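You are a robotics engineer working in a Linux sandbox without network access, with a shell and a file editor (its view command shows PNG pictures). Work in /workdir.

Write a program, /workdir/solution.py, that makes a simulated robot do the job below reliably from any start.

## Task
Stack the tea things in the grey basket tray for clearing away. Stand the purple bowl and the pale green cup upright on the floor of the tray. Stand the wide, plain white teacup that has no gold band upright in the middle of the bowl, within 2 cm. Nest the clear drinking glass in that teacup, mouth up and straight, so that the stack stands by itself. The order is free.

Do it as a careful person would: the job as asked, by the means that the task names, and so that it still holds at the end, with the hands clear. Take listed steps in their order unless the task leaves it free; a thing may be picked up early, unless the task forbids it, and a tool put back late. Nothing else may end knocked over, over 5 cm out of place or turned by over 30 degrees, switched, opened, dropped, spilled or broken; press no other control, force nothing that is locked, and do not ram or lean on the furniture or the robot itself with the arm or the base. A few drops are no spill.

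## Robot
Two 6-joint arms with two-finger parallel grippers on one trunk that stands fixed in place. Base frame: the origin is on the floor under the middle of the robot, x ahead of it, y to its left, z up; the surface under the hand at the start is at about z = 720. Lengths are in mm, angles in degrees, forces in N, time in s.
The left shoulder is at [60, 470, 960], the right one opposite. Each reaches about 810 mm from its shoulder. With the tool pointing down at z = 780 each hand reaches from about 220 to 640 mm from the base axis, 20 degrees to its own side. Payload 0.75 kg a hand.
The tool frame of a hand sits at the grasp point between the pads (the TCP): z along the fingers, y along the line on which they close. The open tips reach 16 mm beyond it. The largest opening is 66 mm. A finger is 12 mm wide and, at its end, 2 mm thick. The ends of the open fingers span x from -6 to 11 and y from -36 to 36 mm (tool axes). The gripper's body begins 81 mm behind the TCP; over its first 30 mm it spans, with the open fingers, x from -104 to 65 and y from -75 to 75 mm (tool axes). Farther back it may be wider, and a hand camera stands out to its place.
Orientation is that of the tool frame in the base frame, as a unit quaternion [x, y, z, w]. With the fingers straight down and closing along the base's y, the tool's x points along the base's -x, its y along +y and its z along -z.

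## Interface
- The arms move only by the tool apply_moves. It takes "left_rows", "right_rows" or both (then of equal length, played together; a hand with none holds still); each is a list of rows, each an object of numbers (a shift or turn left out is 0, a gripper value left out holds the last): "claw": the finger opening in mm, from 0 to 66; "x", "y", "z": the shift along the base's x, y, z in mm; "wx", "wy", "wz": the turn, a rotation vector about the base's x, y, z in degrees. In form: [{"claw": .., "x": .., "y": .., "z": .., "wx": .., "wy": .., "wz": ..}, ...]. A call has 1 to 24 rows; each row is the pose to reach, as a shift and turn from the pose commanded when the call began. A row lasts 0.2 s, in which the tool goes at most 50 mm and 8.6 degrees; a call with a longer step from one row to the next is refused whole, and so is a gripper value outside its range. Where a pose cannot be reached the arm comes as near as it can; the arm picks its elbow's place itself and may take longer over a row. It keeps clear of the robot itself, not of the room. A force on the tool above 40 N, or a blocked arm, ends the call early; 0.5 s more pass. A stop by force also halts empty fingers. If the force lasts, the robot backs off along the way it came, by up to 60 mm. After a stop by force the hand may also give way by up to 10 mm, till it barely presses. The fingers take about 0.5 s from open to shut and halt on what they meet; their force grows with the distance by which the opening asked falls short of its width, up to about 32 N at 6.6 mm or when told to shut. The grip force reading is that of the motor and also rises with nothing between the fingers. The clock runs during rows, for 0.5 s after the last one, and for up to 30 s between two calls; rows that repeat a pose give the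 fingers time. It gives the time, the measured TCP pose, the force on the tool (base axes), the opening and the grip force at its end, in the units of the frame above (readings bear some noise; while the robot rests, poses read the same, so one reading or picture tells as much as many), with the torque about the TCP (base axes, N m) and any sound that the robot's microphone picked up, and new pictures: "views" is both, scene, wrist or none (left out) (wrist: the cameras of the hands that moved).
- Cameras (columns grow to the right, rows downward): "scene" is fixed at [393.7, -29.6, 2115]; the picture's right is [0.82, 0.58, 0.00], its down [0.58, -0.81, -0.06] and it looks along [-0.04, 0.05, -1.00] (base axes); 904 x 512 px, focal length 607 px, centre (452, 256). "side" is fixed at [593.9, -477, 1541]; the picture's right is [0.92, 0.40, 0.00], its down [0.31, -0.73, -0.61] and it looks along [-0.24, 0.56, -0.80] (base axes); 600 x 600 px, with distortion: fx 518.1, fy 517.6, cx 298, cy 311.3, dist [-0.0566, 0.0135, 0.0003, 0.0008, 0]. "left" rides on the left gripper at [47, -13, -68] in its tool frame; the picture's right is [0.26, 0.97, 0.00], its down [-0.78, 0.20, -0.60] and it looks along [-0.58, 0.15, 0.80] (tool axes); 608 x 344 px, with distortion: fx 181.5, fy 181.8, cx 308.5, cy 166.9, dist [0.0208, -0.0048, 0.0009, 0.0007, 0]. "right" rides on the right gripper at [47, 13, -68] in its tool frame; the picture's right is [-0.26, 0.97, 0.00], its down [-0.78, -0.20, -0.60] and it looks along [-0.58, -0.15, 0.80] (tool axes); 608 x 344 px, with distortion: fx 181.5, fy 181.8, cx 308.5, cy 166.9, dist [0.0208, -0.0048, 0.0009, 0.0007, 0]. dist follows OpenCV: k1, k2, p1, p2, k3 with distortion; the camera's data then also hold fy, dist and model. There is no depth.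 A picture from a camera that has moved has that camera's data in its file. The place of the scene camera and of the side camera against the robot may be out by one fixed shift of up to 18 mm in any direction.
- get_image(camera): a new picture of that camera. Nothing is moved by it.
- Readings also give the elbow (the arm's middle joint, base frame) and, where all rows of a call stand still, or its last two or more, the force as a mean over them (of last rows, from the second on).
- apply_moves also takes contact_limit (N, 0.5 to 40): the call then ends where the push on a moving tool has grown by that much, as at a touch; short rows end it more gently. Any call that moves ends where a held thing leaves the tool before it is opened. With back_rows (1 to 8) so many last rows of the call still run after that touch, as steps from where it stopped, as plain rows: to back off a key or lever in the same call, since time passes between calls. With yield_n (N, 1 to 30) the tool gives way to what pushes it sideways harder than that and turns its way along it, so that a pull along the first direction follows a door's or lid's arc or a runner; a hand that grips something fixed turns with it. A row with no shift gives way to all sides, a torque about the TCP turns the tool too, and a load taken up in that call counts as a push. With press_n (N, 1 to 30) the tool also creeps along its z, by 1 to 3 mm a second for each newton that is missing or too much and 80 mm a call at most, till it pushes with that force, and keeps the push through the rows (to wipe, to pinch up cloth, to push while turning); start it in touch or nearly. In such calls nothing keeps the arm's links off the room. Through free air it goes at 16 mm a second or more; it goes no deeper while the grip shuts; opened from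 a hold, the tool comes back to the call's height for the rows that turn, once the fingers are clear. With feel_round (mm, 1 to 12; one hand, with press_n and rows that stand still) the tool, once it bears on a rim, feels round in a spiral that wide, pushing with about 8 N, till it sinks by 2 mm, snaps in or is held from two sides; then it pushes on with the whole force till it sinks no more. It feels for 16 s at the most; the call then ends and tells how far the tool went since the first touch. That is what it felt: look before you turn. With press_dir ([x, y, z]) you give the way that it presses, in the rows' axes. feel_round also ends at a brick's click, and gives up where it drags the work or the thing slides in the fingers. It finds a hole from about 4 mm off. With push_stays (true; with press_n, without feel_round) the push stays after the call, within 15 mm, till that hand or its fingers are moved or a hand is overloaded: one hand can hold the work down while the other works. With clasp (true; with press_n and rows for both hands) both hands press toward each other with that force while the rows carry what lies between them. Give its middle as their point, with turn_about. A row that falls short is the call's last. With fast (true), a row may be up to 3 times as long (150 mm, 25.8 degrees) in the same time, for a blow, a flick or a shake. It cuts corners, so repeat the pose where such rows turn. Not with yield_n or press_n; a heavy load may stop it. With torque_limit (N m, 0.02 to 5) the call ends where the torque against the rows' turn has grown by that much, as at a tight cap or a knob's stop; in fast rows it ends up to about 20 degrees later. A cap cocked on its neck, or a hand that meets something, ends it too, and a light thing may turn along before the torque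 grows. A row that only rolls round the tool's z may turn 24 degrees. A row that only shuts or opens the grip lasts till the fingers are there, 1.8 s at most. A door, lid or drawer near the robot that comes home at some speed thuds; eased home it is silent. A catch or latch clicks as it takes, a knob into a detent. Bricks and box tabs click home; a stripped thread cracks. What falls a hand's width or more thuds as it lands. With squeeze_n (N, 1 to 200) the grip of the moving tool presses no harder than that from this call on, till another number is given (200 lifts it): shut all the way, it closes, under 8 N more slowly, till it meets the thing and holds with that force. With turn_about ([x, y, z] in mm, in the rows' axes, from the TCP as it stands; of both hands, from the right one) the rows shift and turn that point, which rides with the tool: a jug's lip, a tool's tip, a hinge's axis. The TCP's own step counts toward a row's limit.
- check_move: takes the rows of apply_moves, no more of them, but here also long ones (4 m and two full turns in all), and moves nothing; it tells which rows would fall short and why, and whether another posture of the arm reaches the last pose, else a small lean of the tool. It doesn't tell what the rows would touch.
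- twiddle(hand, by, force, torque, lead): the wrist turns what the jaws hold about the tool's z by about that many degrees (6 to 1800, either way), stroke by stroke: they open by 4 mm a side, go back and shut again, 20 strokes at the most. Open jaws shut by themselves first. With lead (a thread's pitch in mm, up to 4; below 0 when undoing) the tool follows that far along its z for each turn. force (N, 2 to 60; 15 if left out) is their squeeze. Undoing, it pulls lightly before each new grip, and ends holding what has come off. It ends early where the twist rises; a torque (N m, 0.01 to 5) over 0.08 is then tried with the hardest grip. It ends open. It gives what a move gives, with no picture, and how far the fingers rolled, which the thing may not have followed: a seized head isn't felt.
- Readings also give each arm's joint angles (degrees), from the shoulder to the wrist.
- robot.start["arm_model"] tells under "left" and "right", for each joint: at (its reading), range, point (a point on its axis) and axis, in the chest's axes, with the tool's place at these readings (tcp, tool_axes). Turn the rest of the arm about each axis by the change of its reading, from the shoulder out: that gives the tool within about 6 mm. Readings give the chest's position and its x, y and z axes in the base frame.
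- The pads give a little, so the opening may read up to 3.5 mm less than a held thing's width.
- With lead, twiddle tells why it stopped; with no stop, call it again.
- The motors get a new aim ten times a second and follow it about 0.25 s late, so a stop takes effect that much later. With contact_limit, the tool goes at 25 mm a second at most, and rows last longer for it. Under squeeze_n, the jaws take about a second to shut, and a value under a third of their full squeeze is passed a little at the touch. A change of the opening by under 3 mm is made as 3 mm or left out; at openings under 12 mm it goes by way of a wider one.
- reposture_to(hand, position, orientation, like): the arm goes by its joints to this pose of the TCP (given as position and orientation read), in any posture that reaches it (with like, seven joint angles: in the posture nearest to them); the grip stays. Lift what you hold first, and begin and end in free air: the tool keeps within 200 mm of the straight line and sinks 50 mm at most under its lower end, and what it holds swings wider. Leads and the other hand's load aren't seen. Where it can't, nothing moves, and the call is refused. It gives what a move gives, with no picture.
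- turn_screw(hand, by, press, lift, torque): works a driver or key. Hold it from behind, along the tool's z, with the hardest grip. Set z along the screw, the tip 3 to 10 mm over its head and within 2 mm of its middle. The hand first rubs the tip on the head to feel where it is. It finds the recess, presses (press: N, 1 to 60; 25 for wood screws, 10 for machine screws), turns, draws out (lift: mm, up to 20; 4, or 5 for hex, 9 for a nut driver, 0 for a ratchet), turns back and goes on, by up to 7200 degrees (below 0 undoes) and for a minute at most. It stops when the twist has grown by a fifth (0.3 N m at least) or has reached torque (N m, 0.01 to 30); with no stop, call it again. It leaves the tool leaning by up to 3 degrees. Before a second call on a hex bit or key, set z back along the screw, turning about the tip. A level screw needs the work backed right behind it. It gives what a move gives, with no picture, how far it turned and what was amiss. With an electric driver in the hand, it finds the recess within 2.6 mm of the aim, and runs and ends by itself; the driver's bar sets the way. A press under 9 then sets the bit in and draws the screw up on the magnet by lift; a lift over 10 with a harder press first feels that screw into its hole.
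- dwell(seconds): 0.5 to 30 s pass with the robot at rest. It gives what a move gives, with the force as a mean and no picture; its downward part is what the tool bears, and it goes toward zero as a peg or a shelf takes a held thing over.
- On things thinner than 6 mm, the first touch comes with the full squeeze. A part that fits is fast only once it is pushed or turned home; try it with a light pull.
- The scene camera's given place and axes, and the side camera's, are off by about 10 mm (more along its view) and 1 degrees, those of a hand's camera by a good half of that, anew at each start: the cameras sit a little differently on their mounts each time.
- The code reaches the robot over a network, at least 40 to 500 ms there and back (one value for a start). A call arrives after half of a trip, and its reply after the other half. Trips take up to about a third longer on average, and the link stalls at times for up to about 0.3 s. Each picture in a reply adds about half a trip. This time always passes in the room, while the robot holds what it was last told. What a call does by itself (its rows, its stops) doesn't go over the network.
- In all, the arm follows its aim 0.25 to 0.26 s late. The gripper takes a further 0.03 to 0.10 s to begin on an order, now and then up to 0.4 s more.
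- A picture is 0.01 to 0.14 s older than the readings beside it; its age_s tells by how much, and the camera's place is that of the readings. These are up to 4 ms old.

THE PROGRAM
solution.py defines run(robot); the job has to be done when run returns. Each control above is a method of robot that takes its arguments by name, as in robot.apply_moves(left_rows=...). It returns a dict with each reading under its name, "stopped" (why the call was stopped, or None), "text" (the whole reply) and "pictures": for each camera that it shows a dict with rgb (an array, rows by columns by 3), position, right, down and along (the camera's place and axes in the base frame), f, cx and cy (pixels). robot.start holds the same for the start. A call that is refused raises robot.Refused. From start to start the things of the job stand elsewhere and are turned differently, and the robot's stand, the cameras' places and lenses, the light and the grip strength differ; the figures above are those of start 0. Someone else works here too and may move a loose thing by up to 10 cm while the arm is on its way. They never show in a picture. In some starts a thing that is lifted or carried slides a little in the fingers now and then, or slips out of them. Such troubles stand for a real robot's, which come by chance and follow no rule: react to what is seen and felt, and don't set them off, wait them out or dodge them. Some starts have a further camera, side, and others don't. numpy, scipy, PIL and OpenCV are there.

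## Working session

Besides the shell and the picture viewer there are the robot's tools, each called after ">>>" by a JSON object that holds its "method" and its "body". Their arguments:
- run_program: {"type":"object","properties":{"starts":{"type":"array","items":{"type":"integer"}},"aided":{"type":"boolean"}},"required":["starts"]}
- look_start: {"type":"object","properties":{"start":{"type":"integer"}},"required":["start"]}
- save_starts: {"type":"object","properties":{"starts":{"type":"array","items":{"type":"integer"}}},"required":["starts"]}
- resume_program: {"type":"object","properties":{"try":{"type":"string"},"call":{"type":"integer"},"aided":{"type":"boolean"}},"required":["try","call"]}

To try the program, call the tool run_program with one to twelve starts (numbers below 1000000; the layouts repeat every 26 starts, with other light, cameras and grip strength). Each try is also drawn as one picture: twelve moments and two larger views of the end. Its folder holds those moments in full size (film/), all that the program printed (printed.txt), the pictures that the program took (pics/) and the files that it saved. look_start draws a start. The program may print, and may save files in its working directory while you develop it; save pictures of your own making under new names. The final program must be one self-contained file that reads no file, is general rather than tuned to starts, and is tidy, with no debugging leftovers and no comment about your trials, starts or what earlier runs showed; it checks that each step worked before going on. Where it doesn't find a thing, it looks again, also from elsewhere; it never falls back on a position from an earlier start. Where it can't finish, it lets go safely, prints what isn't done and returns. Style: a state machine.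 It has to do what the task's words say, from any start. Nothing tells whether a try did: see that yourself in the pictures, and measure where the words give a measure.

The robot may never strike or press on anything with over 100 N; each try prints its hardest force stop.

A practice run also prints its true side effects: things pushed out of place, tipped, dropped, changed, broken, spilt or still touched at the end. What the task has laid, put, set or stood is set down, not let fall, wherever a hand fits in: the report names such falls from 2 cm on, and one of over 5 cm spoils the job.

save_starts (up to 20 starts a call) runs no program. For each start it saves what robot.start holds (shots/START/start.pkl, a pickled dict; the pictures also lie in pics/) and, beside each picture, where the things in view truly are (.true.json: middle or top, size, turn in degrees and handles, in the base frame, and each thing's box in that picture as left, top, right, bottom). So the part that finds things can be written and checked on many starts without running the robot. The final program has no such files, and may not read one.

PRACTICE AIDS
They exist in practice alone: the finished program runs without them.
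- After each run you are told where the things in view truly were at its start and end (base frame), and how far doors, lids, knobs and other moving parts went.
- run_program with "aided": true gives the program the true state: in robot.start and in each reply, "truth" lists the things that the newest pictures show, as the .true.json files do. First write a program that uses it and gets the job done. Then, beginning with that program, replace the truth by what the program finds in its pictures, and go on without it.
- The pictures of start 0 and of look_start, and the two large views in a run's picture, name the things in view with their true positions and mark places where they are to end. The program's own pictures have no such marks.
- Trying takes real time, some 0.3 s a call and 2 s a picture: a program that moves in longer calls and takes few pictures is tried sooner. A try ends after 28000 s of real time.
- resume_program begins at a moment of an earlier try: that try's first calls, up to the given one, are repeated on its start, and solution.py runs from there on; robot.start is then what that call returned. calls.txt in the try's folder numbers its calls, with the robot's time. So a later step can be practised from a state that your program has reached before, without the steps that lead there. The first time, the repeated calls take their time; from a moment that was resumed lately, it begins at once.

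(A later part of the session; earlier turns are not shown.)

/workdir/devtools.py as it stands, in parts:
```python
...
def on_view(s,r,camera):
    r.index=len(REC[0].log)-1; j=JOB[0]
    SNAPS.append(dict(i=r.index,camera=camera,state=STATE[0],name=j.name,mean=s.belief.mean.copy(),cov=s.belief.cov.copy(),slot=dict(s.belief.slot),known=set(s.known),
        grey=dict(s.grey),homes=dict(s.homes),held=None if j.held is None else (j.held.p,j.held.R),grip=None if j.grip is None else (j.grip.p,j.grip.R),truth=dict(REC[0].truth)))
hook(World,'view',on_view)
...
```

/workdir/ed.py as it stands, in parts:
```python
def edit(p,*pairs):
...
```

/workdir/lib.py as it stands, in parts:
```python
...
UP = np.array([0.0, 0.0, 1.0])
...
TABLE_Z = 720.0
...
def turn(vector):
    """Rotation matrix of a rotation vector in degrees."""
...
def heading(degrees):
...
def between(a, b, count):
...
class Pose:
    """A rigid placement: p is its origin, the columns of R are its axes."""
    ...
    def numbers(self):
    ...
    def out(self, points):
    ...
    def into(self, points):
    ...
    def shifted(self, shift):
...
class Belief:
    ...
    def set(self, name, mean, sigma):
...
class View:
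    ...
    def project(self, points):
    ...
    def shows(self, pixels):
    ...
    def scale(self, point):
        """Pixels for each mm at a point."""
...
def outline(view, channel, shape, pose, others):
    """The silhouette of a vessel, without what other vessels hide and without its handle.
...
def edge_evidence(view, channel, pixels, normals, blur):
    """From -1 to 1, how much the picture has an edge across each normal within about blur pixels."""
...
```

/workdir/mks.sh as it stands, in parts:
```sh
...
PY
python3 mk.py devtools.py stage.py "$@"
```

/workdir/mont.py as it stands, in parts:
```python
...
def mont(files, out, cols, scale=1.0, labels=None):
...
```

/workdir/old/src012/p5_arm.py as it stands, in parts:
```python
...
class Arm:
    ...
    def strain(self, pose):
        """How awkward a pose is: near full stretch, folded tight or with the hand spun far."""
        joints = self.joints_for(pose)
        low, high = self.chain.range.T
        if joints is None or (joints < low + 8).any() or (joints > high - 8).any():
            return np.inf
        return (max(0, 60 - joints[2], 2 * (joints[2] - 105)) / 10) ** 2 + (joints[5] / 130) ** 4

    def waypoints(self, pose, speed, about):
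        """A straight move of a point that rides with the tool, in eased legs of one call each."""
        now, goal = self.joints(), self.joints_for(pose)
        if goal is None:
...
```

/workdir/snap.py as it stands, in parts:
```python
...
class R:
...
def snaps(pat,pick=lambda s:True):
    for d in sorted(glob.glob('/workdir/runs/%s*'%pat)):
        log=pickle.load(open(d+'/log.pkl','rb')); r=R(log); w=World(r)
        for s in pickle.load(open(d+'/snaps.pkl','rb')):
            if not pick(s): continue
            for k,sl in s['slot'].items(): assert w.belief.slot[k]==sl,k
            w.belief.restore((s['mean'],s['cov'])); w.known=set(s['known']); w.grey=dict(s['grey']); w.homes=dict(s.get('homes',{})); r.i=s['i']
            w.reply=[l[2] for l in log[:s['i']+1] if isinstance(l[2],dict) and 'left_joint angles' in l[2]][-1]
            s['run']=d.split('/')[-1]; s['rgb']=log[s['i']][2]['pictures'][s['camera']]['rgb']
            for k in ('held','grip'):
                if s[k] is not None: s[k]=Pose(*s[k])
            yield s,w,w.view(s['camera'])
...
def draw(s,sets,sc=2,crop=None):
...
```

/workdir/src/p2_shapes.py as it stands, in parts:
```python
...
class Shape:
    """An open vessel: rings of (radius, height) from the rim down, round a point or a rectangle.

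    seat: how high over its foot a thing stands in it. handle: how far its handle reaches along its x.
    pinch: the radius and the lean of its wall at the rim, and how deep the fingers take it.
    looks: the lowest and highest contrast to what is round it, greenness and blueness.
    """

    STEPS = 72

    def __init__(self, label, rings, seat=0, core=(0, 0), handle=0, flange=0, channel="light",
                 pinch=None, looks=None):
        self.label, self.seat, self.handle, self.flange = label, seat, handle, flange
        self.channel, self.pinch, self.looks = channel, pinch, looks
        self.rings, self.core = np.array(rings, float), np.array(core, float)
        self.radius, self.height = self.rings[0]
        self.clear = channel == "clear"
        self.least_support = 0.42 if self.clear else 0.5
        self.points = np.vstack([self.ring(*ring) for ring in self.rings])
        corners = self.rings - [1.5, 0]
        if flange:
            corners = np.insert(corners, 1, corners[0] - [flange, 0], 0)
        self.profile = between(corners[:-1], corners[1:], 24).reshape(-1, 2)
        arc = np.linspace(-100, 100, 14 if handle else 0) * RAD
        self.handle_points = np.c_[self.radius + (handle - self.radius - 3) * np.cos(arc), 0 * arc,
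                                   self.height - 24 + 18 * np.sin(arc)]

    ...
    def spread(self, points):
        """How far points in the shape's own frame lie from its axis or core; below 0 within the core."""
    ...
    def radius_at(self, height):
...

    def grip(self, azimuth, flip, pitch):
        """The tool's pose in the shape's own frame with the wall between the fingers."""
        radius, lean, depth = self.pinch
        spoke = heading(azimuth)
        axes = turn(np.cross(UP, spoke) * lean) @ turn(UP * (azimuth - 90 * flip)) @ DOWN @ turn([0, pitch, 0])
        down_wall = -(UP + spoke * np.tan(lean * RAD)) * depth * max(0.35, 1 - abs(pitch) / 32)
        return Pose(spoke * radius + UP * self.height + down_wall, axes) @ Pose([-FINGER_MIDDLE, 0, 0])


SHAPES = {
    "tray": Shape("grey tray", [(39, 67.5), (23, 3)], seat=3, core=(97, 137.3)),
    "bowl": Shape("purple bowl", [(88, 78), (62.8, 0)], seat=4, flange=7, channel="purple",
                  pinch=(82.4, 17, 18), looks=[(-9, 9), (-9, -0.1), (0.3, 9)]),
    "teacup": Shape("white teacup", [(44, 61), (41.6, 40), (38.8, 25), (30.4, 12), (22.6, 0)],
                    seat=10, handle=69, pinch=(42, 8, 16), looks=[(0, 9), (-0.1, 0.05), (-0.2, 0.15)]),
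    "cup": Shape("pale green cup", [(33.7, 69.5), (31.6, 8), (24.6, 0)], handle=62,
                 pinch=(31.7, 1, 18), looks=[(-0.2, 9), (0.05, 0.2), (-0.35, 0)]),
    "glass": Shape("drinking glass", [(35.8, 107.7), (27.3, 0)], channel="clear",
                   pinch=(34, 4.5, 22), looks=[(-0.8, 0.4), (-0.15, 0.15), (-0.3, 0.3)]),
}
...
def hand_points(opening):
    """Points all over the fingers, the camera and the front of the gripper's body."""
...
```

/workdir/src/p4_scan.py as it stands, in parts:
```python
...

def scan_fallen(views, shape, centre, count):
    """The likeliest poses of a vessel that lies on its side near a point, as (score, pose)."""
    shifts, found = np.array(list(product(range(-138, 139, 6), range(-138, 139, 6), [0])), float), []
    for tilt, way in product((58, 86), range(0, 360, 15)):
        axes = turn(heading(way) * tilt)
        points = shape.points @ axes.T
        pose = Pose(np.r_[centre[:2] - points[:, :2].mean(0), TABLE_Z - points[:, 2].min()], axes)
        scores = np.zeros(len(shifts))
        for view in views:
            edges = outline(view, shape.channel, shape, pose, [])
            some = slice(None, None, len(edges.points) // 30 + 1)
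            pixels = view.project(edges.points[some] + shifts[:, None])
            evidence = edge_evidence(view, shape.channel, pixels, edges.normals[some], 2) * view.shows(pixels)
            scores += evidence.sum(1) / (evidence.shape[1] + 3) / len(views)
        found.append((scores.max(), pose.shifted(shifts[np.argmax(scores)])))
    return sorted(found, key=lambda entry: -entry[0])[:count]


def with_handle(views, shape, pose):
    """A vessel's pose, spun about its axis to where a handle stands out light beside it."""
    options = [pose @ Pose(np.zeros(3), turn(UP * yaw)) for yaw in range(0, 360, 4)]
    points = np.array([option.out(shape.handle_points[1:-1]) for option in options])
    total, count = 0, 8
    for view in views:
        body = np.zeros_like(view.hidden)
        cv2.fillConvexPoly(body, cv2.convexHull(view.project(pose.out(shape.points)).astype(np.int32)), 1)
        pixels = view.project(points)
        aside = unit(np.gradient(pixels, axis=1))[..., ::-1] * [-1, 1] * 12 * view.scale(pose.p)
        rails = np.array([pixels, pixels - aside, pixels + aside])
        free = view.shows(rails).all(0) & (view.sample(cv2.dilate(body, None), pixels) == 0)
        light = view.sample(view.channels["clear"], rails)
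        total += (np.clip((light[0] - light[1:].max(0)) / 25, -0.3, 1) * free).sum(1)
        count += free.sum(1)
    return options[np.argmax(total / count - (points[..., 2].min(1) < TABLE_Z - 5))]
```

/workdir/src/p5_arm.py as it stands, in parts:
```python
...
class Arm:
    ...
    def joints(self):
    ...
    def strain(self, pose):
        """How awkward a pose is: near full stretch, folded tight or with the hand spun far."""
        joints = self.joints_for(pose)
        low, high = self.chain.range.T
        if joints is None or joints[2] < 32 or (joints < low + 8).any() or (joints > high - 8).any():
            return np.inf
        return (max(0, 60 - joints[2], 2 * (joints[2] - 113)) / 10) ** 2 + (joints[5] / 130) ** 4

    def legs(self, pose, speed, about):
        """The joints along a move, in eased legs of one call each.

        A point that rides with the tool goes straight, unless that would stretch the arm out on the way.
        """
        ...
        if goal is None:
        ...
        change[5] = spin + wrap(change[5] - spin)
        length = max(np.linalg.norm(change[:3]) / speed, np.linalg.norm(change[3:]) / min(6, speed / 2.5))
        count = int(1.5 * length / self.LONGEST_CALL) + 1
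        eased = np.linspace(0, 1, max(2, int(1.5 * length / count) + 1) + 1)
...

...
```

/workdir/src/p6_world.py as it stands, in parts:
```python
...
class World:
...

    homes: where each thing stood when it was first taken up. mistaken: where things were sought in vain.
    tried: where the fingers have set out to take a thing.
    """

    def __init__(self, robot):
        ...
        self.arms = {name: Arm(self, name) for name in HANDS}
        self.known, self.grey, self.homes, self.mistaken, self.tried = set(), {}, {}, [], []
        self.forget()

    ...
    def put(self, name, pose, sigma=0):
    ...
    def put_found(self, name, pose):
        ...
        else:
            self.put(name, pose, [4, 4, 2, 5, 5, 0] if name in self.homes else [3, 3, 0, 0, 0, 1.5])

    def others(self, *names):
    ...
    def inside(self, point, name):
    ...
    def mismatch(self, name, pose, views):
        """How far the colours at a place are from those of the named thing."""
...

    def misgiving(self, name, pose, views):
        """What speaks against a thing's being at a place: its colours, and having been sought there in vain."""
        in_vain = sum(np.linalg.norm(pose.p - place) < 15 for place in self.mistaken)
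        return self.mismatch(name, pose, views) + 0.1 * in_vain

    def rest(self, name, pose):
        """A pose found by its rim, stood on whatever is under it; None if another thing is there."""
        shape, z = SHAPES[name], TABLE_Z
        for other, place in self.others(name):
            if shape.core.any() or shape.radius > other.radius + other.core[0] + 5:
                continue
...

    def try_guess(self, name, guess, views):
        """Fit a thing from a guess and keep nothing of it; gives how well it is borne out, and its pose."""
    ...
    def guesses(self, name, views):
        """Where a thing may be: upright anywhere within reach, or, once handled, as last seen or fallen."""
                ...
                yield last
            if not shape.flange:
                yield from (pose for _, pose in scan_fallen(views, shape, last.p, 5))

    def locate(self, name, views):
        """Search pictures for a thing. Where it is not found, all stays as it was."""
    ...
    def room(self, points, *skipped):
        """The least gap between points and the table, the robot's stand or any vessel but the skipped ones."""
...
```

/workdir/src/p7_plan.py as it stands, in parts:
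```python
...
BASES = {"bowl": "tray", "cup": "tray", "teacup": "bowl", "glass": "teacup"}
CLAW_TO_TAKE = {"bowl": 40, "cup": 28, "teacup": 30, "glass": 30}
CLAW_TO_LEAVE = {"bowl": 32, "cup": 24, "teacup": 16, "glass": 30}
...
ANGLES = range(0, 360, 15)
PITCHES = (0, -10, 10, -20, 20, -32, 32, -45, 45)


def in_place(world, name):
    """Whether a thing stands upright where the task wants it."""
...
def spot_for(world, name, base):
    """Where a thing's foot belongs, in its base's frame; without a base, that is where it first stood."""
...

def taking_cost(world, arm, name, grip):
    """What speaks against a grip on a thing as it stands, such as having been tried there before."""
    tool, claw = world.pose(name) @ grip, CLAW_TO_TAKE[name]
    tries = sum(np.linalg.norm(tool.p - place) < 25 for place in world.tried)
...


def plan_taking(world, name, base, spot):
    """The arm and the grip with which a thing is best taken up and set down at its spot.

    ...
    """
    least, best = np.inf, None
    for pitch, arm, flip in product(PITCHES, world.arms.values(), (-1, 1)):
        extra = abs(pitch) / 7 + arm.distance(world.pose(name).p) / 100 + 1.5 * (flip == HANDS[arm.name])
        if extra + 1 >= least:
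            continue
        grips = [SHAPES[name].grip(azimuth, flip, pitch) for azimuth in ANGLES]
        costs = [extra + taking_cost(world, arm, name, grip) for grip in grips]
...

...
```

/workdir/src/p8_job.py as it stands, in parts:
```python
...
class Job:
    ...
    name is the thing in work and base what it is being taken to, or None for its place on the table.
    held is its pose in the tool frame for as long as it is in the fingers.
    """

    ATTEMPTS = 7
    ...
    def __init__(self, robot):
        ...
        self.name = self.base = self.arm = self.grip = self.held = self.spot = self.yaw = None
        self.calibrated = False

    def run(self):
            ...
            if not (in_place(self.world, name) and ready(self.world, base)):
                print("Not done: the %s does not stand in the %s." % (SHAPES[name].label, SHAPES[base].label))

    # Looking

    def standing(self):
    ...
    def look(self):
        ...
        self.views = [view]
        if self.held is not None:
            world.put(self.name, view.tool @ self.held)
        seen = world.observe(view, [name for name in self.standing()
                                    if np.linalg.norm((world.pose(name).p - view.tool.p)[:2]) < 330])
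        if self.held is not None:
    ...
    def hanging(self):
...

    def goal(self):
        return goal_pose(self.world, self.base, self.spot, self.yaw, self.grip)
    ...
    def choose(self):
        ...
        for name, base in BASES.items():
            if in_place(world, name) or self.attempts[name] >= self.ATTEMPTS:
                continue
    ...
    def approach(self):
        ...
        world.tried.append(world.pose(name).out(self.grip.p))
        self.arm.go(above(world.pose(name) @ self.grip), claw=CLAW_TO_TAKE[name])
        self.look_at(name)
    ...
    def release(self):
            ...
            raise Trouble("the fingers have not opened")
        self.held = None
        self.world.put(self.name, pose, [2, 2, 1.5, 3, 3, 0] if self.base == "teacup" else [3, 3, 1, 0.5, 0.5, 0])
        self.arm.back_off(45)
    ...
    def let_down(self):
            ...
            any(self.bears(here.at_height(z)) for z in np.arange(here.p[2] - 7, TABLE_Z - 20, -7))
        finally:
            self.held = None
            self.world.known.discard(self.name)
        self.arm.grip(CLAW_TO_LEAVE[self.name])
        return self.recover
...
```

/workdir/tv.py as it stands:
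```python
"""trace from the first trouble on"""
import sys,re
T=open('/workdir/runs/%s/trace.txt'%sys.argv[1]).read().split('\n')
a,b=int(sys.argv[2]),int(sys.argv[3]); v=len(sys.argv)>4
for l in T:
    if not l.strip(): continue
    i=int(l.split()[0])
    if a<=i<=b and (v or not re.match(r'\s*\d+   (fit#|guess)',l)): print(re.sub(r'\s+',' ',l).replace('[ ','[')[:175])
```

```bash
cd /workdir && python3 tv.py 019_start32 100 112 | head -20; python3 lg2.py 019_start32 102 106 teacup | cut -c1-330; grep -h "STAGED" runs/019*/trace.txt | cut -c1-170;  python3 tv.py 019_start29 150 226 | grep -v "== re\|== ch\|270. -450"
```

```text
100 move left [487. 220.6 826.9] v 14 err [2. 1.3 4.1 -0.1 0. 0. ] F [13.2 -5.9 -11.9] w 2.5 elb 122 j6 19 
102 move left [475.8 237.7 847.6] v 8 err [0.7 -1.4 -0.2 0.2 -0.2 -0. ] F [12.1 -5.4 -8.9] w 50.4 elb 127 j6 19 
103 STAGED ('teacup', 'lift', 60, 55, -90) TRUE [539.6 194.6 720. ] tilt 0 yaw -122.0
103 == recover teacup cpu 20
104 !! TROUBLE recover row 4 steps farther than a row can; nothing moved
104 == recover teacup cpu 20
105 !! TROUBLE recover row 4 steps farther than a row can; nothing moved
105 == recover teacup cpu 20
106 !! TROUBLE recover row 4 steps farther than a row can; nothing moved
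106 == recover teacup cpu 20
107 !! TROUBLE recover row 4 steps farther than a row can; nothing moved
107 == recover teacup cpu 20
108 !! TROUBLE recover row 4 steps farther than a row can; nothing moved
108 == recover teacup cpu 20
109 !! TROUBLE recover row 4 steps farther than a row can; nothing moved
109 == recover teacup cpu 20
110 !! TROUBLE recover row 4 steps farther than a row can; nothing moved
110 == recover teacup cpu 20
111 !! TROUBLE recover row 4 steps farther than a row can; nothing moved
111 == recover teacup cpu 20
102 apply_moves 211.8 [0, 1, 4, 8, 10, 12, 12] [484.2, 248.0, 850.7] 50.4 0.1 None {}
      [533.0, 184.0, 751.0] [720.0, 782.0] 0 -122.0
      None None None -122.0
103 apply_moves 213.4 [0, 0, 0] [483.5, 248.5, 850.9] 0.0 23.0 None {}
      [533.0, 184.0, 751.0] [720.0, 782.0] 0 -122.0
      None None None -122.0
104 apply_moves row 4 steps farther than a row can; nothing moved
105 apply_moves row 4 steps farther than a row can; nothing moved
122 STAGED ('teacup', 'lift', 70, 30, 0) TRUE [511.1 215.4 675. ] tilt 58 yaw -114.0
 87 STAGED ('cup', 'lift', 55, 70, 90) TRUE [ 482.8 -193.8  720. ] tilt 0 yaw -101.0
150 STAGED ('glass', 'lift', 40, 60, 90) TRUE [ 303. -205.  707.] tilt 84 yaw -109.0
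112 STAGED ('teacup', 'carry', 0, 0, 0) TRUE [351.7 -51.1 727. ] tilt 0 yaw -141.0
 77 STAGED ('cup', 'carry', 0, 0, 0) TRUE [515.4 -80.  723. ] tilt 0 yaw 20.0
103 STAGED ('teacup', 'lift', 60, 55, -90) TRUE [539.6 194.6 720. ] tilt 0 yaw -122.0
140 STAGED ('glass', 'carry', 0, 0, 0) TRUE [394. -30. 738.] tilt 1 yaw 18.0
 46 STAGED ('bowl', 'carry', 0, 0, 0) TRUE [333.  29. 723.] tilt 0 yaw -174.0
150 STAGED ('glass', 'lift', 40, 60, 90) TRUE [303. -205. 707.] tilt 84 yaw -109.0
151 move right [259.7 -214.5 881. ] v 8 err [0.4 -0. 0.1 0. -0.2 0.1] F [4. 10.7 -9.8] w 0.0 elb 145 j6 142 
152 move right [403.4 -224.2 922.2] v 30 err [-0.2 -0.4 0.1 -0. 0. 0. ] F [-15.7 -8.6 -2.8] w 51.8 elb 85 j6 37 
155 move right [385.6 -296.3 936.4] v 30 err [-1.4 -0.4 1.5 -0. 0.1 -0.3] F [14.6 7.5 -0.3] w 51.8 elb 109 j6 -58 
159 locate glass 4 False [396.9 -223.2 803.9 12. -58.8 -0.2] TRUE [303. -205. 707.] tilt 84 yaw -109.0
159 == seek glass cpu 32
160 move left [400.4 259.8 1002.2] v 30 err [-0.7 0.3 -4.7 0.6 0.7 -0.2] F [-15.8 10.7 -5.3] w 52.3 elb 77 j6 -1 
162 move left [270. 450. 1040.] v 30 err [-0.2 -1.2 -0.4 -0. 0.2 -0.3] F [11.1 -2.5 6.4] w 52.3 elb 121 j6 4 
162 locate glass 1 False [396.9 -223.2 803.9 12. -58.8 -0.2] TRUE [303. -205. 707.] tilt 84 yaw -109.0
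163 move right [400.4 -259.8 1002.2] v 30 err [-1.2 0. -5.4 -0.4 0.5 0.1] F [-15.3 -10.6 -6.1] w 51.8 elb 78 j6 -1 
165 locate glass 1 True [448.3 -109.9 745.2 3.7 60.3 0. ] TRUE [303. -205. 707.] tilt 84 yaw -109.0
165 == approach glass cpu 34
165 !! TROUBLE approach no grip on the drinking glass will do
167 == approach glass cpu 35
169 move right [498.9 -95.2 927.3] v 30 err [0.2 -1.3 -1.5 -0.2 0.2 0.1] F [-22.5 -12.4 -1. ] w 29.8 elb 56 j6 -27 
170 !! TROUBLE approach the drinking glass is not where it was
171 move right [508.9 -123. 961.3] v 8 err [1.8 0. 1.4 0. 0. -0.2] F [1.8 1.8 -7.5] w 29.8 elb 52 j6 -26 
172 move right [438.2 -127.8 922.2] v 30 err [-1.5 1.6 -0.9 0.1 0. 0.2] F [-21.9 -17. -3.9] w 51.8 elb 52 j6 40 
175 move right [443.4 -187.9 936.4] v 30 err [-0.8 0.5 1.7 -0. 0.2 0.2] F [17.8 11.9 1.2] w 51.8 elb 81 j6 -55 
180 locate glass 4 False [446.3 -114.1 745.8 -0.2 45.2 0. ] TRUE [303. -205. 707.] tilt 84 yaw -109.0
180 == seek glass cpu 40
181 move left [400.4 259.8 1002.2] v 30 err [1.8 -0.1 -1.1 0.3 0.1 0.4] F [-15.3 11. -5.9] w 52.3 elb 76 j6 -1 
183 move left [270. 450. 1040.] v 30 err [-0.2 0.8 2.4 0. -0.1 -0.2] F [10.8 -2.2 3.7] w 52.3 elb 120 j6 4 
183 locate glass 1 False [446.3 -114.1 745.8 -0.2 45.2 0. ] TRUE [303. -205. 707.] tilt 84 yaw -109.0
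184 move right [400.4 -259.8 1002.2] v 30 err [1.8 0.6 1.1 -0. -0.1 -0.1] F [-15.8 -9.2 -6.2] w 51.8 elb 76 j6 -1 
186 locate glass 1 False [446.3 -114.1 745.8 -0.2 45.2 0. ] TRUE [303. -205. 707.] tilt 84 yaw -109.0
187 move left [341.7 80.7 1002.2] v 30 err [1.1 -1. -2.2 0.1 0.1 0.4] F [-15.7 24.4 -8.9] w 52.3 elb 43 j6 -1 
189 move left [270. 450. 1040.] v 30 err [-0. -0.1 2.3 0.3 -0.4 -0.3] F [11.4 -2.1 5.8] w 52.3 elb 120 j6 4 
189 locate glass 1 True [435.5 -142.7 742.8 -60. -0.9 -0. ] TRUE [303. -205. 707.] tilt 84 yaw -109.0
189 == approach glass cpu 43
192 move right [449.1 -72.3 907.8] v 30 err [0.2 -0.4 -0.7 0.3 -0.1 0.1] F [-12.5 -22.2 -0.7] w 29.8 elb 59 j6 -159 
193 !! TROUBLE approach the drinking glass is not where it was
194 move right [423.4 -56. 938.8] v 8 err [-0.3 0.4 1.2 0.2 -0.1 -0.1] F [0.8 -2.4 -8.1] w 29.8 elb 54 j6 -160 
197 move right [442. -143.2 922.2] v 30 err [0. -0.3 0.3 -0.5 -0. -0.1] F [19.7 15.5 0.7] w 51.8 elb 55 j6 40 
200 move right [430.5 -216.5 936.4] v 30 err [0.5 -0.4 0.8 -0.1 0.3 0.1] F [16.5 9.7 0.9] w 51.8 elb 88 j6 -56 
205 locate glass 4 False [435.5 -142.7 742.8 -60. -0.9 -0. ] TRUE [303. -205. 707.] tilt 84 yaw -109.0
205 == seek glass cpu 50
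206 move left [400.4 259.8 1002.2] v 30 err [0.5 0.3 -0.7 0.4 0.6 -0. ] F [-15.8 11. -6.1] w 52.3 elb 76 j6 -1 
208 move left [270. 450. 1040.] v 30 err [-0. -1.8 0.5 -0.1 -0.1 -0.2] F [12.1 -3.4 6.1] w 52.3 elb 121 j6 4 
208 locate glass 1 False [435.5 -142.7 742.8 -60. -0.9 -0. ] TRUE [303. -205. 707.] tilt 84 yaw -109.0
209 move right [400.4 -259.8 1002.2] v 30 err [3.6 2.1 -0.1 0.2 -0.2 -0. ] F [-15.5 -9.4 -6.5] w 51.8 elb 76 j6 -1 
211 locate glass 1 False [435.5 -142.7 742.8 -60. -0.9 -0. ] TRUE [303. -205. 707.] tilt 84 yaw -109.0
212 move left [341.7 80.7 1002.2] v 30 err [2.7 1.5 0.1 -0. 0.2 0.5] F [-15.8 23. -8.7] w 52.3 elb 43 j6 -1 
214 move left [270. 450. 1040.] v 30 err [-0. -0.7 0.8 0.2 -0.4 -0.3] F [11.7 -2.6 5.9] w 52.3 elb 121 j6 4 
214 locate glass 1 True [445.3 -76.9 745.4 5.9 50.6 0. ] TRUE [303. -205. 707.] tilt 84 yaw -109.0
214 == approach glass cpu 52
216 move right [506.6 -69.2 922.9] v 30 err [0.5 1.5 -2.8 -0.1 0.1 0.1] F [-26.2 -13.2 -1.1] w 29.8 elb 47 j6 -24 
217 at glass [450.1 -85.6 745.3 4.2 69.8 0. ] TRUE [303. -205. 707.] tilt 84 yaw -109.0
217 !! TROUBLE approach a pose is out of the right arm's reach
218 move right [518.8 -98.2 951.8] v 8 err [0.3 0.8 2.7 0.3 -0.2 0.1] F [-0.7 0.2 -8.4] w 29.8 elb 44 j6 -23 
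222 locate glass 3 False [450.1 -85.6 745.3 4.2 69.8 0. ] TRUE [303. -205. 707.] tilt 84 yaw -109.0
222 == approach glass cpu 57
222 !! TROUBLE approach no grip on the drinking glass will do
224 locate glass 2 False [450.1 -85.6 745.3 4.2 69.8 0. ] TRUE [303. -205. 707.] tilt 84 yaw -109.0
224 == approach glass cpu 60
224 !! TROUBLE approach no grip on the drinking glass will do
226 locate glass 2 False [450.1 -85.6 745.3 4.2 69.8 0. ] TRUE [303. -205. 707.] tilt 84 yaw -109.0
```

```bash
cd /workdir && python3 tv.py 019_start29 153 165 v | grep "guess\|fit#" | cut -c1-140; python3 - <<'EOF'
from snap import *
ims=[]
for s,w,v in snaps('019_start29',lambda s:152<=s['i']<=159):
    p=v.project(np.array([303,-205,750.]))
    print(s['i'],s['camera'],p,v.scale(np.array([303,-205,750.])))
    ims.append(draw(s,[],sc=3,crop=(p[0],p[1],200,150)))
mont(ims,'/workdir/v/a.png',2,1,['']*len(ims))
EOF
python3 - <<'EOF'
import pickle
L=pickle.load(open('/workdir/runs/019_start32/log.pkl','rb'))
print(L[103][2]['left_joint angles']); print(L[104][1])
EOF
```

```text
153 fit#112 right tray 29/0.07 bowl 34/0.94 teacup 0/0.00 cup 45/0.98
153 fit#113 right bowl 34/1.00 teacup 0/0.00 cup 45/0.98
156 fit#114 right tray 58/0.93 bowl 22/0.86 teacup 11/0.91 cup 24/0.88
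158 fit#115 scene tray 182/0.99 bowl 84/1.00 teacup 40/1.00 cup 33/1.00
159 fit#116 side tray 195/0.93 bowl 77/1.00 teacup 42/0.88 cup 43/0.86
159 fit#117 right glass 0/0.00 glass 42/0.31 glass 75/0.73 glass 92/0.13
159 guess glass [340. 7.5 737.9 0. 0. 0. ] -> 0.30 [338. 4.9 740.4 0.1 3.1 0. ]
159 fit#118 right glass 7/0.00 glass 62/0.24 glass 0/0.00 glass 0/0.00
159 guess glass [610. -437.5 720. 0. 0. 0. ] -> 0.20 [611.8 -438. 720.5 1.4 3.9 0. ]
159 fit#119 right glass 0/0.00 glass 44/0.05 glass 75/0.29 glass 94/0.52
159 guess glass [515. -85. 722.7 0. 0. 0. ] -> 0.29 [514.1 -83.6 720.4 -1.8 1.7 -0. ]
159 fit#120 right glass 94/0.18 glass 56/0.38 glass 70/0.44 glass 70/0.43
159 guess glass [394.6 -135.5 743.1 -41. 41. -0. ] -> 0.24 [401.5 -135.7 744.7 -40.3 36.4 0. ]
159 fit#121 right glass 21/0.67 glass 26/0.15 glass 54/0.11 glass 70/0.51
159 guess glass [526.8 -99.1 748.2 -22.3 -83.1 0. ] -> 0.23 [527.1 -96.6 754.6 -31.3 -87.5 0. ]
159 fit#122 right glass 19/0.21 glass 17/0.41 glass 66/0.23 glass 72/0.33
159 guess glass [437. -143.1 748.2 -83.1 22.3 -0. ] -> 0.18 [437.2 -146.2 747.6 -79.6 23.2 0. ]
159 fit#123 right glass 78/0.04 glass 54/0.52 glass 66/0.45 glass 47/0.55
159 guess glass [410.1 -154.8 743.1 -50.2 29. 0. ] -> 0.28 [416.2 -155.7 739.3 -56.6 26.3 -0. ]
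159 fit#124 right glass 86/0.12 glass 22/0.50 glass 47/0.43 glass 43/0.47
159 guess glass [440.9 -129.2 748.2 -60.8 -60.8 0. ] -> -2.25 [434.7 -128.7 746.2 -62.6 -65.4 -0. ]
161 fit#125 left tray 74/0.93 bowl 45/1.00 teacup 25/0.96 cup 0/0.00
162 fit#126 left glass 55/0.27
162 guess glass [220. 167.5 720. 0. 0. 0. ] -> 0.26 [219.9 166.7 720.1 1.9 -0.7 0. ]
162 fit#127 left glass 36/0.31
162 guess glass [180. 12.5 720. 0. 0. 0. ] -> 0.28 [180.9 11.5 720.1 1.8 -0.1 -0. ]
162 fit#128 left glass 48/0.08
162 guess glass [230. 215. 720. 0. 0. 0.] -> 0.08 [230.3 215.2 719.9 -0.8 1. -0. ]
162 guess glass [258.9 -315.6 743.1 58. 0. 0. ] -> -0.10 [258.9 -315.6 743.1 58. 0. 0. ]
162 guess glass [247.1 -317.1 743.1 56. 15. -0. ] -> -0.10 [247.1 -317.1 743.1 56. 15. -0. ]
162 guess glass [236.1 -321.7 743.1 50.2 29. -0. ] -> -0.10 [236.1 -321.7 743.1 50.2 29. 0. ]
162 guess glass [226.6 -329. 743.1 41. 41. 0. ] -> -0.10 [226.6 -329. 743.1 41. 41. -0. ]
162 guess glass [219.4 -338.4 743.1 29. 50.2 -0. ] -> -0.10 [219.4 -338.4 743.1 29. 50.2 0. ]
164 fit#129 right tray 76/0.92 bowl 52/1.00 teacup 35/0.89 cup 0/0.00
165 fit#130 right glass 28/0.50
165 guess glass [655. -480. 720. 0. 0. 0.] -> 0.45 [655.2 -480.2 720.1 -0.2 -0.1 -0. ]
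165 fit#131 right glass 97/0.35
165 guess glass [385. -320. 720. 0. 0. 0.] -> 0.21 [384.9 -320.1 719.5 1.8 0.9 -0. ]
165 fit#132 right glass 36/0.69
165 guess glass [447.3 -115.2 743.1 0. 58. -0. ] -> 0.54 [448.3 -109.9 745.2 3.7 60.3 0. ]
165 fit#133 right glass 45/0.60
165 guess glass [545.8 -51.7 743.1 50.2 -29. -0. ] -> 0.19 [544.5 -51.3 742.9 47.1 -28.5 -0. ]
165 fit#134 right glass 39/0.56
165 guess glass [448.8 -127.1 743.1 -15. 56. -0. ] -> 0.29 [447.8 -122.2 743.5 -8.3 59.2 -0. ]
165 fit#135 right glass 109/0.46
165 guess glass [258.9 -31.5 748.2 86. 0. 0. ] -> 0.33 [257.6 -32.8 749. 97.4 -3.6 -0. ]
165 fit#136 right glass 43/0.58
165 guess glass [536.8 -57.4 748.2 83.1 -22.3 -0. ] -> 0.08 [538.3 -48.5 751.1 58. -25.7 -0. ]
153 right [305.2  28.0] 0.6890256113610365
156 right [386.4 104.0] 0.6045519087053892
158 scene [290.0 351.1] 0.5602560058195629
159 side [193.2 196.2] 0.5978033550171031
[18.1, 22.1, 0.0, 126.8, -47.8, -32.2, 18.8]
{'left_rows': [{'x': 0.41456499224182153, 'y': 1.1250239156606199, 'z': -0.8595859975235953, 'wx': 0.3874874888335884, 'wy': 0.015973337838257752, 'wz': 0.20784106113790485}, {'x': 12.543195230495598, 'y': 21.552898345021845, 'z': -2.6391865922046236, 'wx': 4.665311724195173, 'wy': -2.176761223768296, 'wz': 5.097252209353204}, {'x': 20.50489237967838, 'y': 50.37089487140838, 'z': -9.36971932030417, 'wx': 11.07255876662788, 'wy': -2.6726002885696762, 'wz': 10.825548817705736}, {'x': 14.996643822570945, 'y': 85.20240339104691, 'z': -25.233763648541526, 'wx': 19.52318905360906, 'wy': 1.0331791352646023, 'wz': 15.889521912170986}, {'x': -11.59960367619425, 'y': 106.4866322493973, 'z': -47.31090537036857, 'wx': 25.773793719859118, 'wy': 9.92102341113493, 'wz': 16.151082644985266}, {'x': -44.44343577391061, 'y': 95.54088805764161, 'z':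 -59.16133227689352, 'wx': 24.305072759765466, 'wy': 18.30401844200411, 'wz': 10.205693334787362}, {'x': -58.69807324049361, 'y': 64.62339359767208, 'z': -48.28371587497122, 'wx': 16.30854346599631, 'wy': 19.13232156609347, 'wz': 2.997139014189619}, {'x': -52.26551426640583, 'y': 40.08206193112676, 'z': -22.984122774352272, 'wx': 8.112907243787381, 'wy': 13.344833041894942, 'wz': -0.7243887957558558}, {'x': -38.97889797598623, 'y': 29.6901013294775, 'z': 1.983853121311654, 'wx': 2.920161536469159, 'wy': 6.169133312763366, 'wz': -1.1539418694803376}, {'x': -26.19197939050963, 'y': 27.811258522481126, 'z': 22.431015123276666, 'wx': 0.019723067338756152, 'wy': -0.20152549709005582, 'wz': -0.08730753947061536}, {'x': -26.19197939050963, 'y': 27.811258522481126, 'z': 22.431015123276666, 'wx': 0.019723067338756152, 'wy': -0.20152549709005582, 'wz': -0.08730753947061536}]}
```

View /workdir/v/a.png

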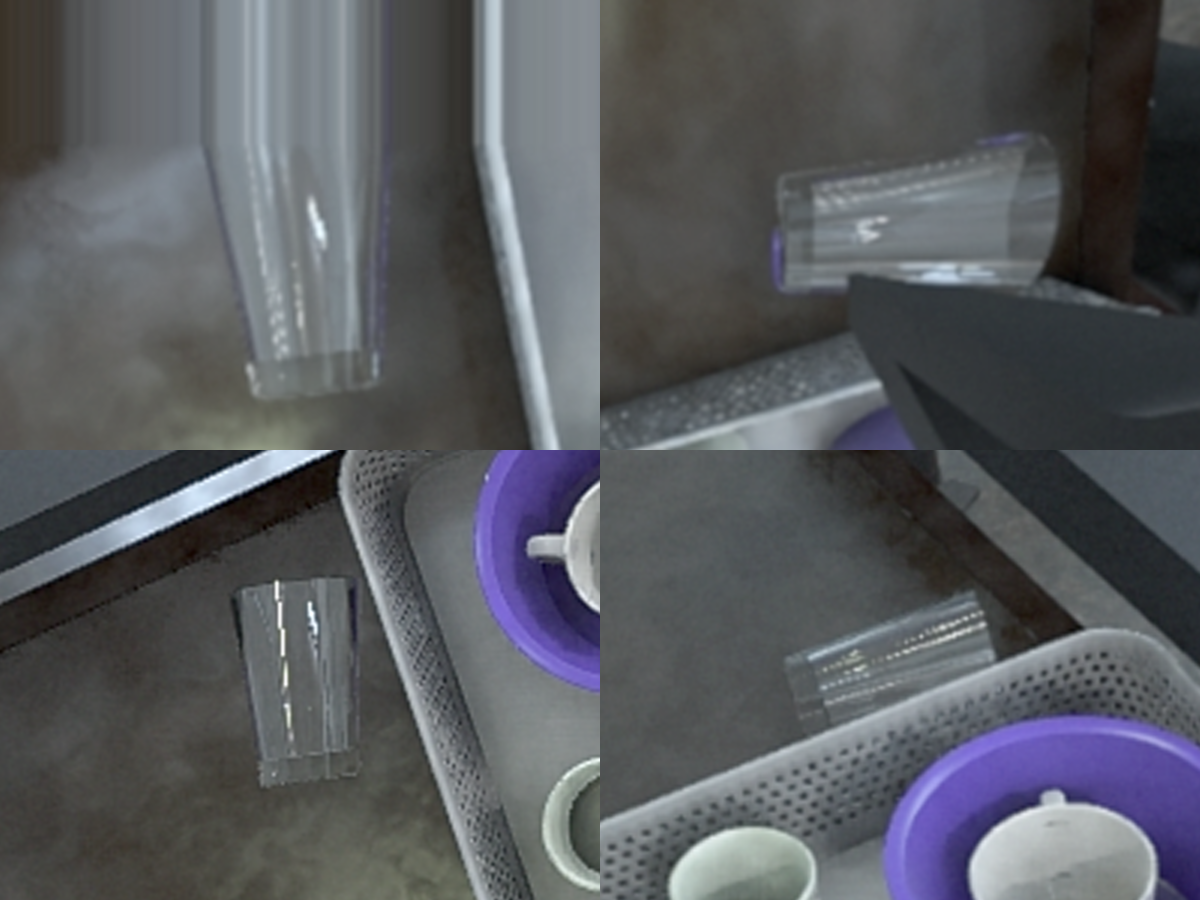

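```bash
cd /workdir && cat > x1.py <<'EOF'
from ed import edit
edit('src/p2_shapes.py',
('''    looks: the lowest and highest contrast to what is round it, greenness and blueness.
''','''    looks: the lowest and highest contrast to what is round it, greenness and blueness.
    lying: its tilt when it has fallen over.
'''),
('pinch=None, looks=None):','pinch=None, looks=None, lying=None):'),
('self.channel, self.pinch, self.looks = channel, pinch, looks','self.channel, self.pinch, self.looks, self.lying = channel, pinch, looks, lying'),
('def grip(self, azimuth, flip, pitch):','def grip(self, azimuth, flip, pitch, share):'),
('''with the wall between the fingers."""''','''with the wall between the fingers, by a share of the depth."""'''),
('depth * max(0.35, 1 - abs(pitch) / 32)','depth * share'),
('''(22.6, 0)],
                    seat=10, handle=69, pinch''','''(22.6, 0)], seat=10,
                    handle=69, lying=58, pinch'''),
('(24.6, 0)], handle=62,','(24.6, 0)], handle=62, lying=88,'),
('channel="clear",\n','channel="clear", lying=85,\n'),
)
edit('src/p4_scan.py',
(('def scan_fallen(','def with_handle'),'''def scan_fallen(views, shape, centre, others, count):
    """The likeliest poses of a vessel that lies on its side near a point, as (score, pose)."""
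    shifts, found = np.array(list(product(range(-150, 151, 6), range(-150, 151, 6), [0])), float), []
    for way in range(0, 360, 12):
        axes = turn(heading(way) * shape.lying)
        points = shape.points @ axes.T
        pose = Pose(np.r_[centre[:2] - points[:, :2].mean(0), TABLE_Z - points[:, 2].min()], axes)
        spine = pose.out(between(UP * 10, UP * (shape.height - 10), 4)) + shifts[:, None]
        scores = np.zeros(len(shifts))
        for other, place in others:
            scores -= np.abs(other.spread(place.into(spine)) - other.radius_at(30)).min(1) < 20
        for view in views:
            edges = outline(view, shape.channel, shape, pose, [])
            some = slice(None, None, len(edges.points) // 30 + 1)
            pixels = view.project(edges.points[some] + shifts[:, None])
            evidence = edge_evidence(view, shape.channel, pixels, edges.normals[some], 2) * view.shows(pixels)
            scores += evidence.sum(1) / (evidence.shape[1] + 3) / len(views)
        found.append((scores.max(), pose.shifted(shifts[np.argmax(scores)])))
    return sorted(found, key=lambda entry: -entry[0])[:count]


'''))
edit('src/p5_arm.py',
('''        """How awkward a pose is: near full stretch, folded tight or with the hand spun far."""''',
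'''        """How awkward a pose is: near full stretch, folded tight, the wrist straight or the hand spun far."""'''),
('''        if joints is None or joints[2] < 32 or (joints < low + 8).any() or (joints > high - 8).any():
            return np.inf
        return (max(0, 60 - joints[2], 2 * (joints[2] - 113)) / 10) ** 2 + (joints[5] / 130) ** 4
''','''        if joints is None or (joints < low + 8).any() or (joints > high - 8).any():
            return np.inf
        _, _, elbow, _, wrist, spin = joints
        if elbow < 32 or wrist < 15:
            return np.inf
        return (max(0, 60 - elbow, 2 * (elbow - 113), 35 - wrist) / 10) ** 2 + (spin / 130) ** 4
'''),
('''        length = max(np.linalg.norm(change[:3]) / speed, np.linalg.norm(change[3:]) / min(6, speed / 2.5))
''','''        length = max(np.linalg.norm(change[:3]) / speed, np.linalg.norm(change[3:]) / min(6, speed / 2.5),
                     np.abs(goal - now)[3:5].sum() / 6)
'''))
edit('src/p6_world.py',
('''            if not shape.flange:
                yield from (pose for _, pose in scan_fallen(views, shape, last.p, 5))''',
'''            if shape.lying:
                yield from (pose for _, pose in scan_fallen(views, shape, last.p, self.others(name), 5))'''),
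(('    def misgiving(','    def rest('),'''    def misgiving(self, name, pose, views):
        """What speaks against a thing's being at a place.

        That is its colours, having been sought there in vain, and being far from where the hand had it.
        """
        in_vain = sum(np.linalg.norm(pose.p - place) < 15 for place in self.mistaken)
        way = np.linalg.norm(pose.p - self.last_held[name]) if name in self.last_held else 0
        return self.mismatch(name, pose, views) + 0.1 * in_vain + max(0, way - 200) / 500

'''),
('''    homes: where each thing stood when it was first taken up. mistaken: where things were sought in vain.
    tried: where the fingers have set out to take a thing.
''','''    homes: where each thing stood when it was first taken up. last_held: where the hand last had it.
    mistaken: where things were sought in vain. tried: where the fingers have set out to take a thing.
'''),
('self.known, self.grey, self.homes, self.mistaken, self.tried = set(), {}, {}, [], []',
 'self.known, self.grey = set(), {}\n        self.homes, self.last_held, self.mistaken, self.tried = {}, {}, [], []'),
)
edit('src/p7_plan.py',
('PITCHES = (0, -10, 10, -20, 20, -32, 32, -45, 45)\n','''# Ways to pinch a wall, as pitch, share of the full depth and cost: a slanted finger cannot go as deep.
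PINCHES = [(0, 1, 0), (0, 0.4, 6)] + [(side * pitch, share, pitch / 7) for pitch, share
                                      in ((10, 0.7), (20, 0.4), (32, 0.35), (45, 0.35)) for side in (-1, 1)]
'''),
('def taking_cost(','''def claw_to_take(world, name):
    """In the tray there is less room to open the fingers."""
    return (CLAW_TO_LEAVE if world.inside(world.pose(name).p, "tray") else CLAW_TO_TAKE)[name]


def taking_cost('''),
('world.pose(name) @ grip, CLAW_TO_TAKE[name]','world.pose(name) @ grip, claw_to_take(world, name)'),
('for pitch, arm, flip in product(PITCHES, world.arms.values(), (-1, 1)):','for (pitch, share, cost), arm, flip in product(PINCHES, world.arms.values(), (-1, 1)):'),
('extra = abs(pitch) / 7 + arm','extra = cost + arm'),
('grip(azimuth, flip, pitch) for','grip(azimuth, flip, pitch, share) for'),
)
edit('src/p8_job.py',
('claw=CLAW_TO_TAKE[name])','claw=claw_to_take(world, name))'),
('''    held is its pose in the tool frame for as long as it is in the fingers.
''','''    held is its pose in the tool frame for as long as it is in the fingers.
    A thing that has slipped out of them is taken up and set down anew, wherever it has landed.
'''),
('        self.calibrated = False\n','        self.calibrated, self.slipped = False, set()\n'),
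('''            if in_place(world, name) or self.attempts[name] >= self.ATTEMPTS:''','''            if in_place(world, name) and name not in self.slipped or self.attempts[name] >= self.ATTEMPTS:'''),
('''        self.held = None
        self.world.put(self.name, pose, [2''','''        self.let_go()
        self.slipped.discard(self.name)
        self.world.put(self.name, pose, [2'''),
('''        if self.held is not None:
            self.held = None
            self.world.known.discard(self.name)
''','''        if self.held is not None:
            self.let_go()
            self.slipped.add(self.name)
'''),
('''        finally:
            self.held = None
            self.world.known.discard(self.name)
''','''        finally:
            self.let_go()
'''),
('''    def goal(self):''','''    def let_go(self):
        """Note that the thing is out of the hand, somewhere about there."""
        self.world.put(self.name, self.hanging())
        self.world.known.discard(self.name)
        self.world.last_held[self.name], self.held = self.hanging().p, None

    def goal(self):'''),
('''                print("Not done: the %s does not stand in the %s." % (SHAPES[name].label, SHAPES[base].label))
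''','''                print("Not done: the %s does not stand in the %s." % (SHAPES[name].label, SHAPES[base].label))
            elif name in self.slipped:
                print("Not done: the %s fell into its place and was not set down." % SHAPES[name].label)
'''),
)
s=open('src/p6_world.py').read().replace('if name in self.homes','if name in self.last_held'); open('src/p6_world.py','w').write(s)
edit('devtools.py',('homes=dict(s.homes),','homes=dict(s.homes),last_held=dict(s.last_held),'))
edit('snap.py',("r.i=s['i']\n","r.i=s['i']; w.last_held=dict(s.get('last_held',{}))\n"))
EOF
python3 x1.py && python3 mk.py devtools.py && cat > g3.py <<'EOF'
from snap import *
import time
for run,name,lo,hi in (('019_start29','glass',152,159),('019_start26','teacup',124,133),('018_start26','teacup',108,115),('015_start60','teacup',0,0)):
    if not hi: continue
    views=[]
    for s,w,v in snaps(run,lambda s:lo<=s['i']<=hi): views.append(v)
    for v in views: v.place(w.belief)
    w.last_held[name]=w.pose(name).p; w.known.discard(name)
    for vs in (views,[v for v in views if v.name!='side']):
        t=time.process_time()
        for g in w.guesses(name,vs):
            sup,p=w.try_guess(name,g,vs); print('   ',g.numbers(),'%.2f'%sup,p.numbers())
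        print(run,len(vs),s['truth'][name]['centre'],'%.0fs'%(time.process_time()-t))
    if w.locate(name,views):
        w.homes.setdefault(name,np.array([320,-240,720.]))
        try: arm,g=plan_taking(w,name,None,w.homes[name]); print(arm.name,g.p,(w.pose(name)@g).R[:,2])
        except Trouble as e: print(e)
# retake from the tray
for run,name in (('019_start30','teacup'),('019_start31','cup'),('019_start33','glass'),('019_start34','bowl')):
    for s,w,v in snaps(run,lambda s:s['state']=='choose'):
        if name in w.known and in_place(w,name):
            t=time.process_time()
            try: arm,g=plan_taking(w,name,BASES[name],spot_for(w,name,BASES[name])); print(name,arm.name,g.p,(w.pose(name)@g).R[:,2],'room',w.room((w.pose(name)@g).out(hand_points(claw_to_take(w,name))),name),'%.0fs'%(time.process_time()-t))
            except Trouble as e: print(e)
            break
EOF
python3 g3.py
```

```text
    [515.0 -85.0 722.7   0.0   0.0   0.0] 0.34 [515.0 -79.6 720.1   3.0   0.1   0.0]
    [340.0   7.5 737.9   0.0   0.0   0.0] 0.23 [337.9   5.2 740.5   0.3   3.2  -0.0]
    [406.7 -30.2 747.2  77.7 -34.6   0.0] 0.21 [405.2 -35.8 747.6  91.3 -25.3  -0.0]
    [357.9 -221.8 747.2 -26.3 -80.8   0.0] 0.62 [355.3 -220.6 742.3 -29.3 -75.2   0.0]
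    [249.9 -200.7 747.2  26.3  80.8   0.0] 0.40 [253.1 -198.9 754.7  29.5  88.2   0.0]
    [330.3 -175.6 747.2   8.9 -84.5   0.0] 0.32 [332.2 -168.1 750.4  11.8 -82.4  -0.0]
    [253.8 -317.7 747.2 -83.1  17.7  -0.0] 0.26 [248.7 -317.3 741.5 -75.3  24.0  -0.0]
019_start29 4 [303.0, -205.0, 751.0] 5s
    [340.0   5.0 737.9   0.0   0.0   0.0] 0.31 [338.9   4.5 738.6  -0.6   2.5   0.0]
    [250.0 -95.0 722.7   0.0   0.0   0.0] 0.36 [249.2 -95.3 722.9  -0.2  -1.9   0.0]
    [412.7 -30.2 747.2  77.7 -34.6   0.0] 0.11 [405.3 -30.0 750.3  98.7 -24.9  -0.0]
    [385.8 -257.7 747.2 -83.1  17.7  -0.0] 0.20 [388.6 -251.2 740.7 -79.2  12.7  -0.0]
    [357.9 -221.8 747.2 -26.3 -80.8   0.0] 0.27 [355.2 -221.1 743.2 -29.9 -74.0   0.0]
    [249.9 -194.7 747.2  26.3  80.8   0.0] 0.47 [255.8 -189.3 750.9  23.1  90.2   0.0]
    [253.6 -193.6 747.2   8.9  84.5  -0.0] 0.47 [255.9 -189.2 750.8  23.0  90.2  -0.0]
019_start29 3 [303.0, -205.0, 751.0] 4s
no grip on the drinking glass will do
    [515.0 205.0 720.0   0.0   0.0   0.0] 0.53 [515.3 203.8 715.4  -2.3   1.5   0.0]
    [492.1 239.3 739.6  46.9  34.1  -0.0] 0.86 [489.5 233.3 738.9  41.1  41.6  -0.0]
    [488.4 230.0 739.7  38.8  43.1   0.0] 0.86 [489.2 233.0 739.0  40.9  41.9   0.0]
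    [502.3 241.7 739.6  53.0  23.6   0.0] 0.85 [490.0 233.6 738.8  41.3  41.1   0.0]
    [485.5 226.1 739.6  29.0  50.2  -0.0] 0.86 [489.1 232.8 739.0  40.8  42.0   0.0]
    [517.8 243.8 739.6  58.0   0.0   0.0] 0.39 [507.9 242.3 738.0  54.9  12.8  -0.0]
019_start26 4 [506.0, 204.0, 749.0] 4s
    [512.5 205.0 720.0   0.0   0.0   0.0] 0.43 [512.2 206.2 717.4  -1.0   3.2  -0.0]
    [492.1 233.3 739.6  46.9  34.1  -0.0] 0.86 [489.4 233.1 738.9  41.1  41.6  -0.0]
    [496.3 241.7 739.6  53.0  23.6   0.0] 0.85 [489.7 233.4 738.8  41.3  41.3  -0.0]
    [488.4 230.0 739.7  38.8  43.1   0.0] 0.86 [489.1 232.9 738.9  41.0  41.9  -0.0]
    [506.9 243.2 739.7  56.7  12.1   0.0] 0.42 [500.2 242.5 737.7  56.5  24.1  -0.0]
    [485.5 226.1 739.6  29.0  50.2  -0.0] 0.86 [489.0 232.7 738.9  40.8  42.0  -0.0]
019_start26 3 [506.0, 204.0, 749.0] 3s
left [-41.0  -1.7  53.7] [  0.1   0.5  -0.9]
    [455.0 135.0 720.0   0.0   0.0   0.0] 0.48 [452.5 134.3 716.3  -2.3   4.6  -0.0]
    [476.9 167.1 739.6  46.9 -34.1  -0.0] 0.87 [478.0 169.3 739.0  48.9 -32.6   0.0]
    [486.6 163.8 739.7  38.8 -43.1   0.0] 0.87 [478.4 169.1 739.0  48.6 -32.9   0.0]
    [472.7 175.6 739.6  53.0 -23.6  -0.0] 0.88 [477.8 169.6 739.0  49.1 -32.3  -0.0]
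    [468.1 177.1 739.7  56.7 -12.1  -0.0] 0.88 [477.5 169.7 739.0  49.2 -32.1  -0.0]
    [457.2 177.6 739.6  58.0   0.0   0.0] 0.35 [462.8 175.5 738.4  58.8  -6.9   0.0]
018_start26 4 [473.0, 138.0, 749.0] 3s
    [452.5 135.0 720.0   0.0   0.0   0.0] 0.47 [451.0 135.1 717.5  -1.1   5.0   0.0]
    [580.0  52.5 722.8   0.0   0.0   0.0] 0.07 [579.3  53.1 722.7  -0.6  -0.6  -0.0]
    [476.9 167.1 739.6  46.9 -34.1  -0.0] 0.86 [478.0 169.3 738.9  48.9 -32.6   0.0]
    [486.6 163.8 739.7  38.8 -43.1   0.0] 0.86 [478.5 169.0 738.8  48.6 -32.9  -0.0]
    [472.7 169.6 739.6  53.0 -23.6  -0.0] 0.86 [477.7 169.4 739.0  49.0 -32.3  -0.0]
    [468.1 177.1 739.7  56.7 -12.1  -0.0] 0.87 [477.4 169.8 739.1  49.2 -32.0   0.0]
    [427.9 144.6 739.6   6.1  57.7  -0.0] 0.33 [429.4 141.5 742.1  -6.4  64.0  -0.0]
018_start26 3 [473.0, 138.0, 749.0] 3s
left [-36.9  18.9  56.7] [  0.1   0.5  -0.9]
no grip on the white teacup will do
cup right [-30.9  -5.8  51.5] [  0.0  -0.0  -1.0] room 20.0 0s
bowl left [ 56.1  52.7  60.0] [ -0.2  -0.2  -1.0] room 15.419436813500589 0s
```

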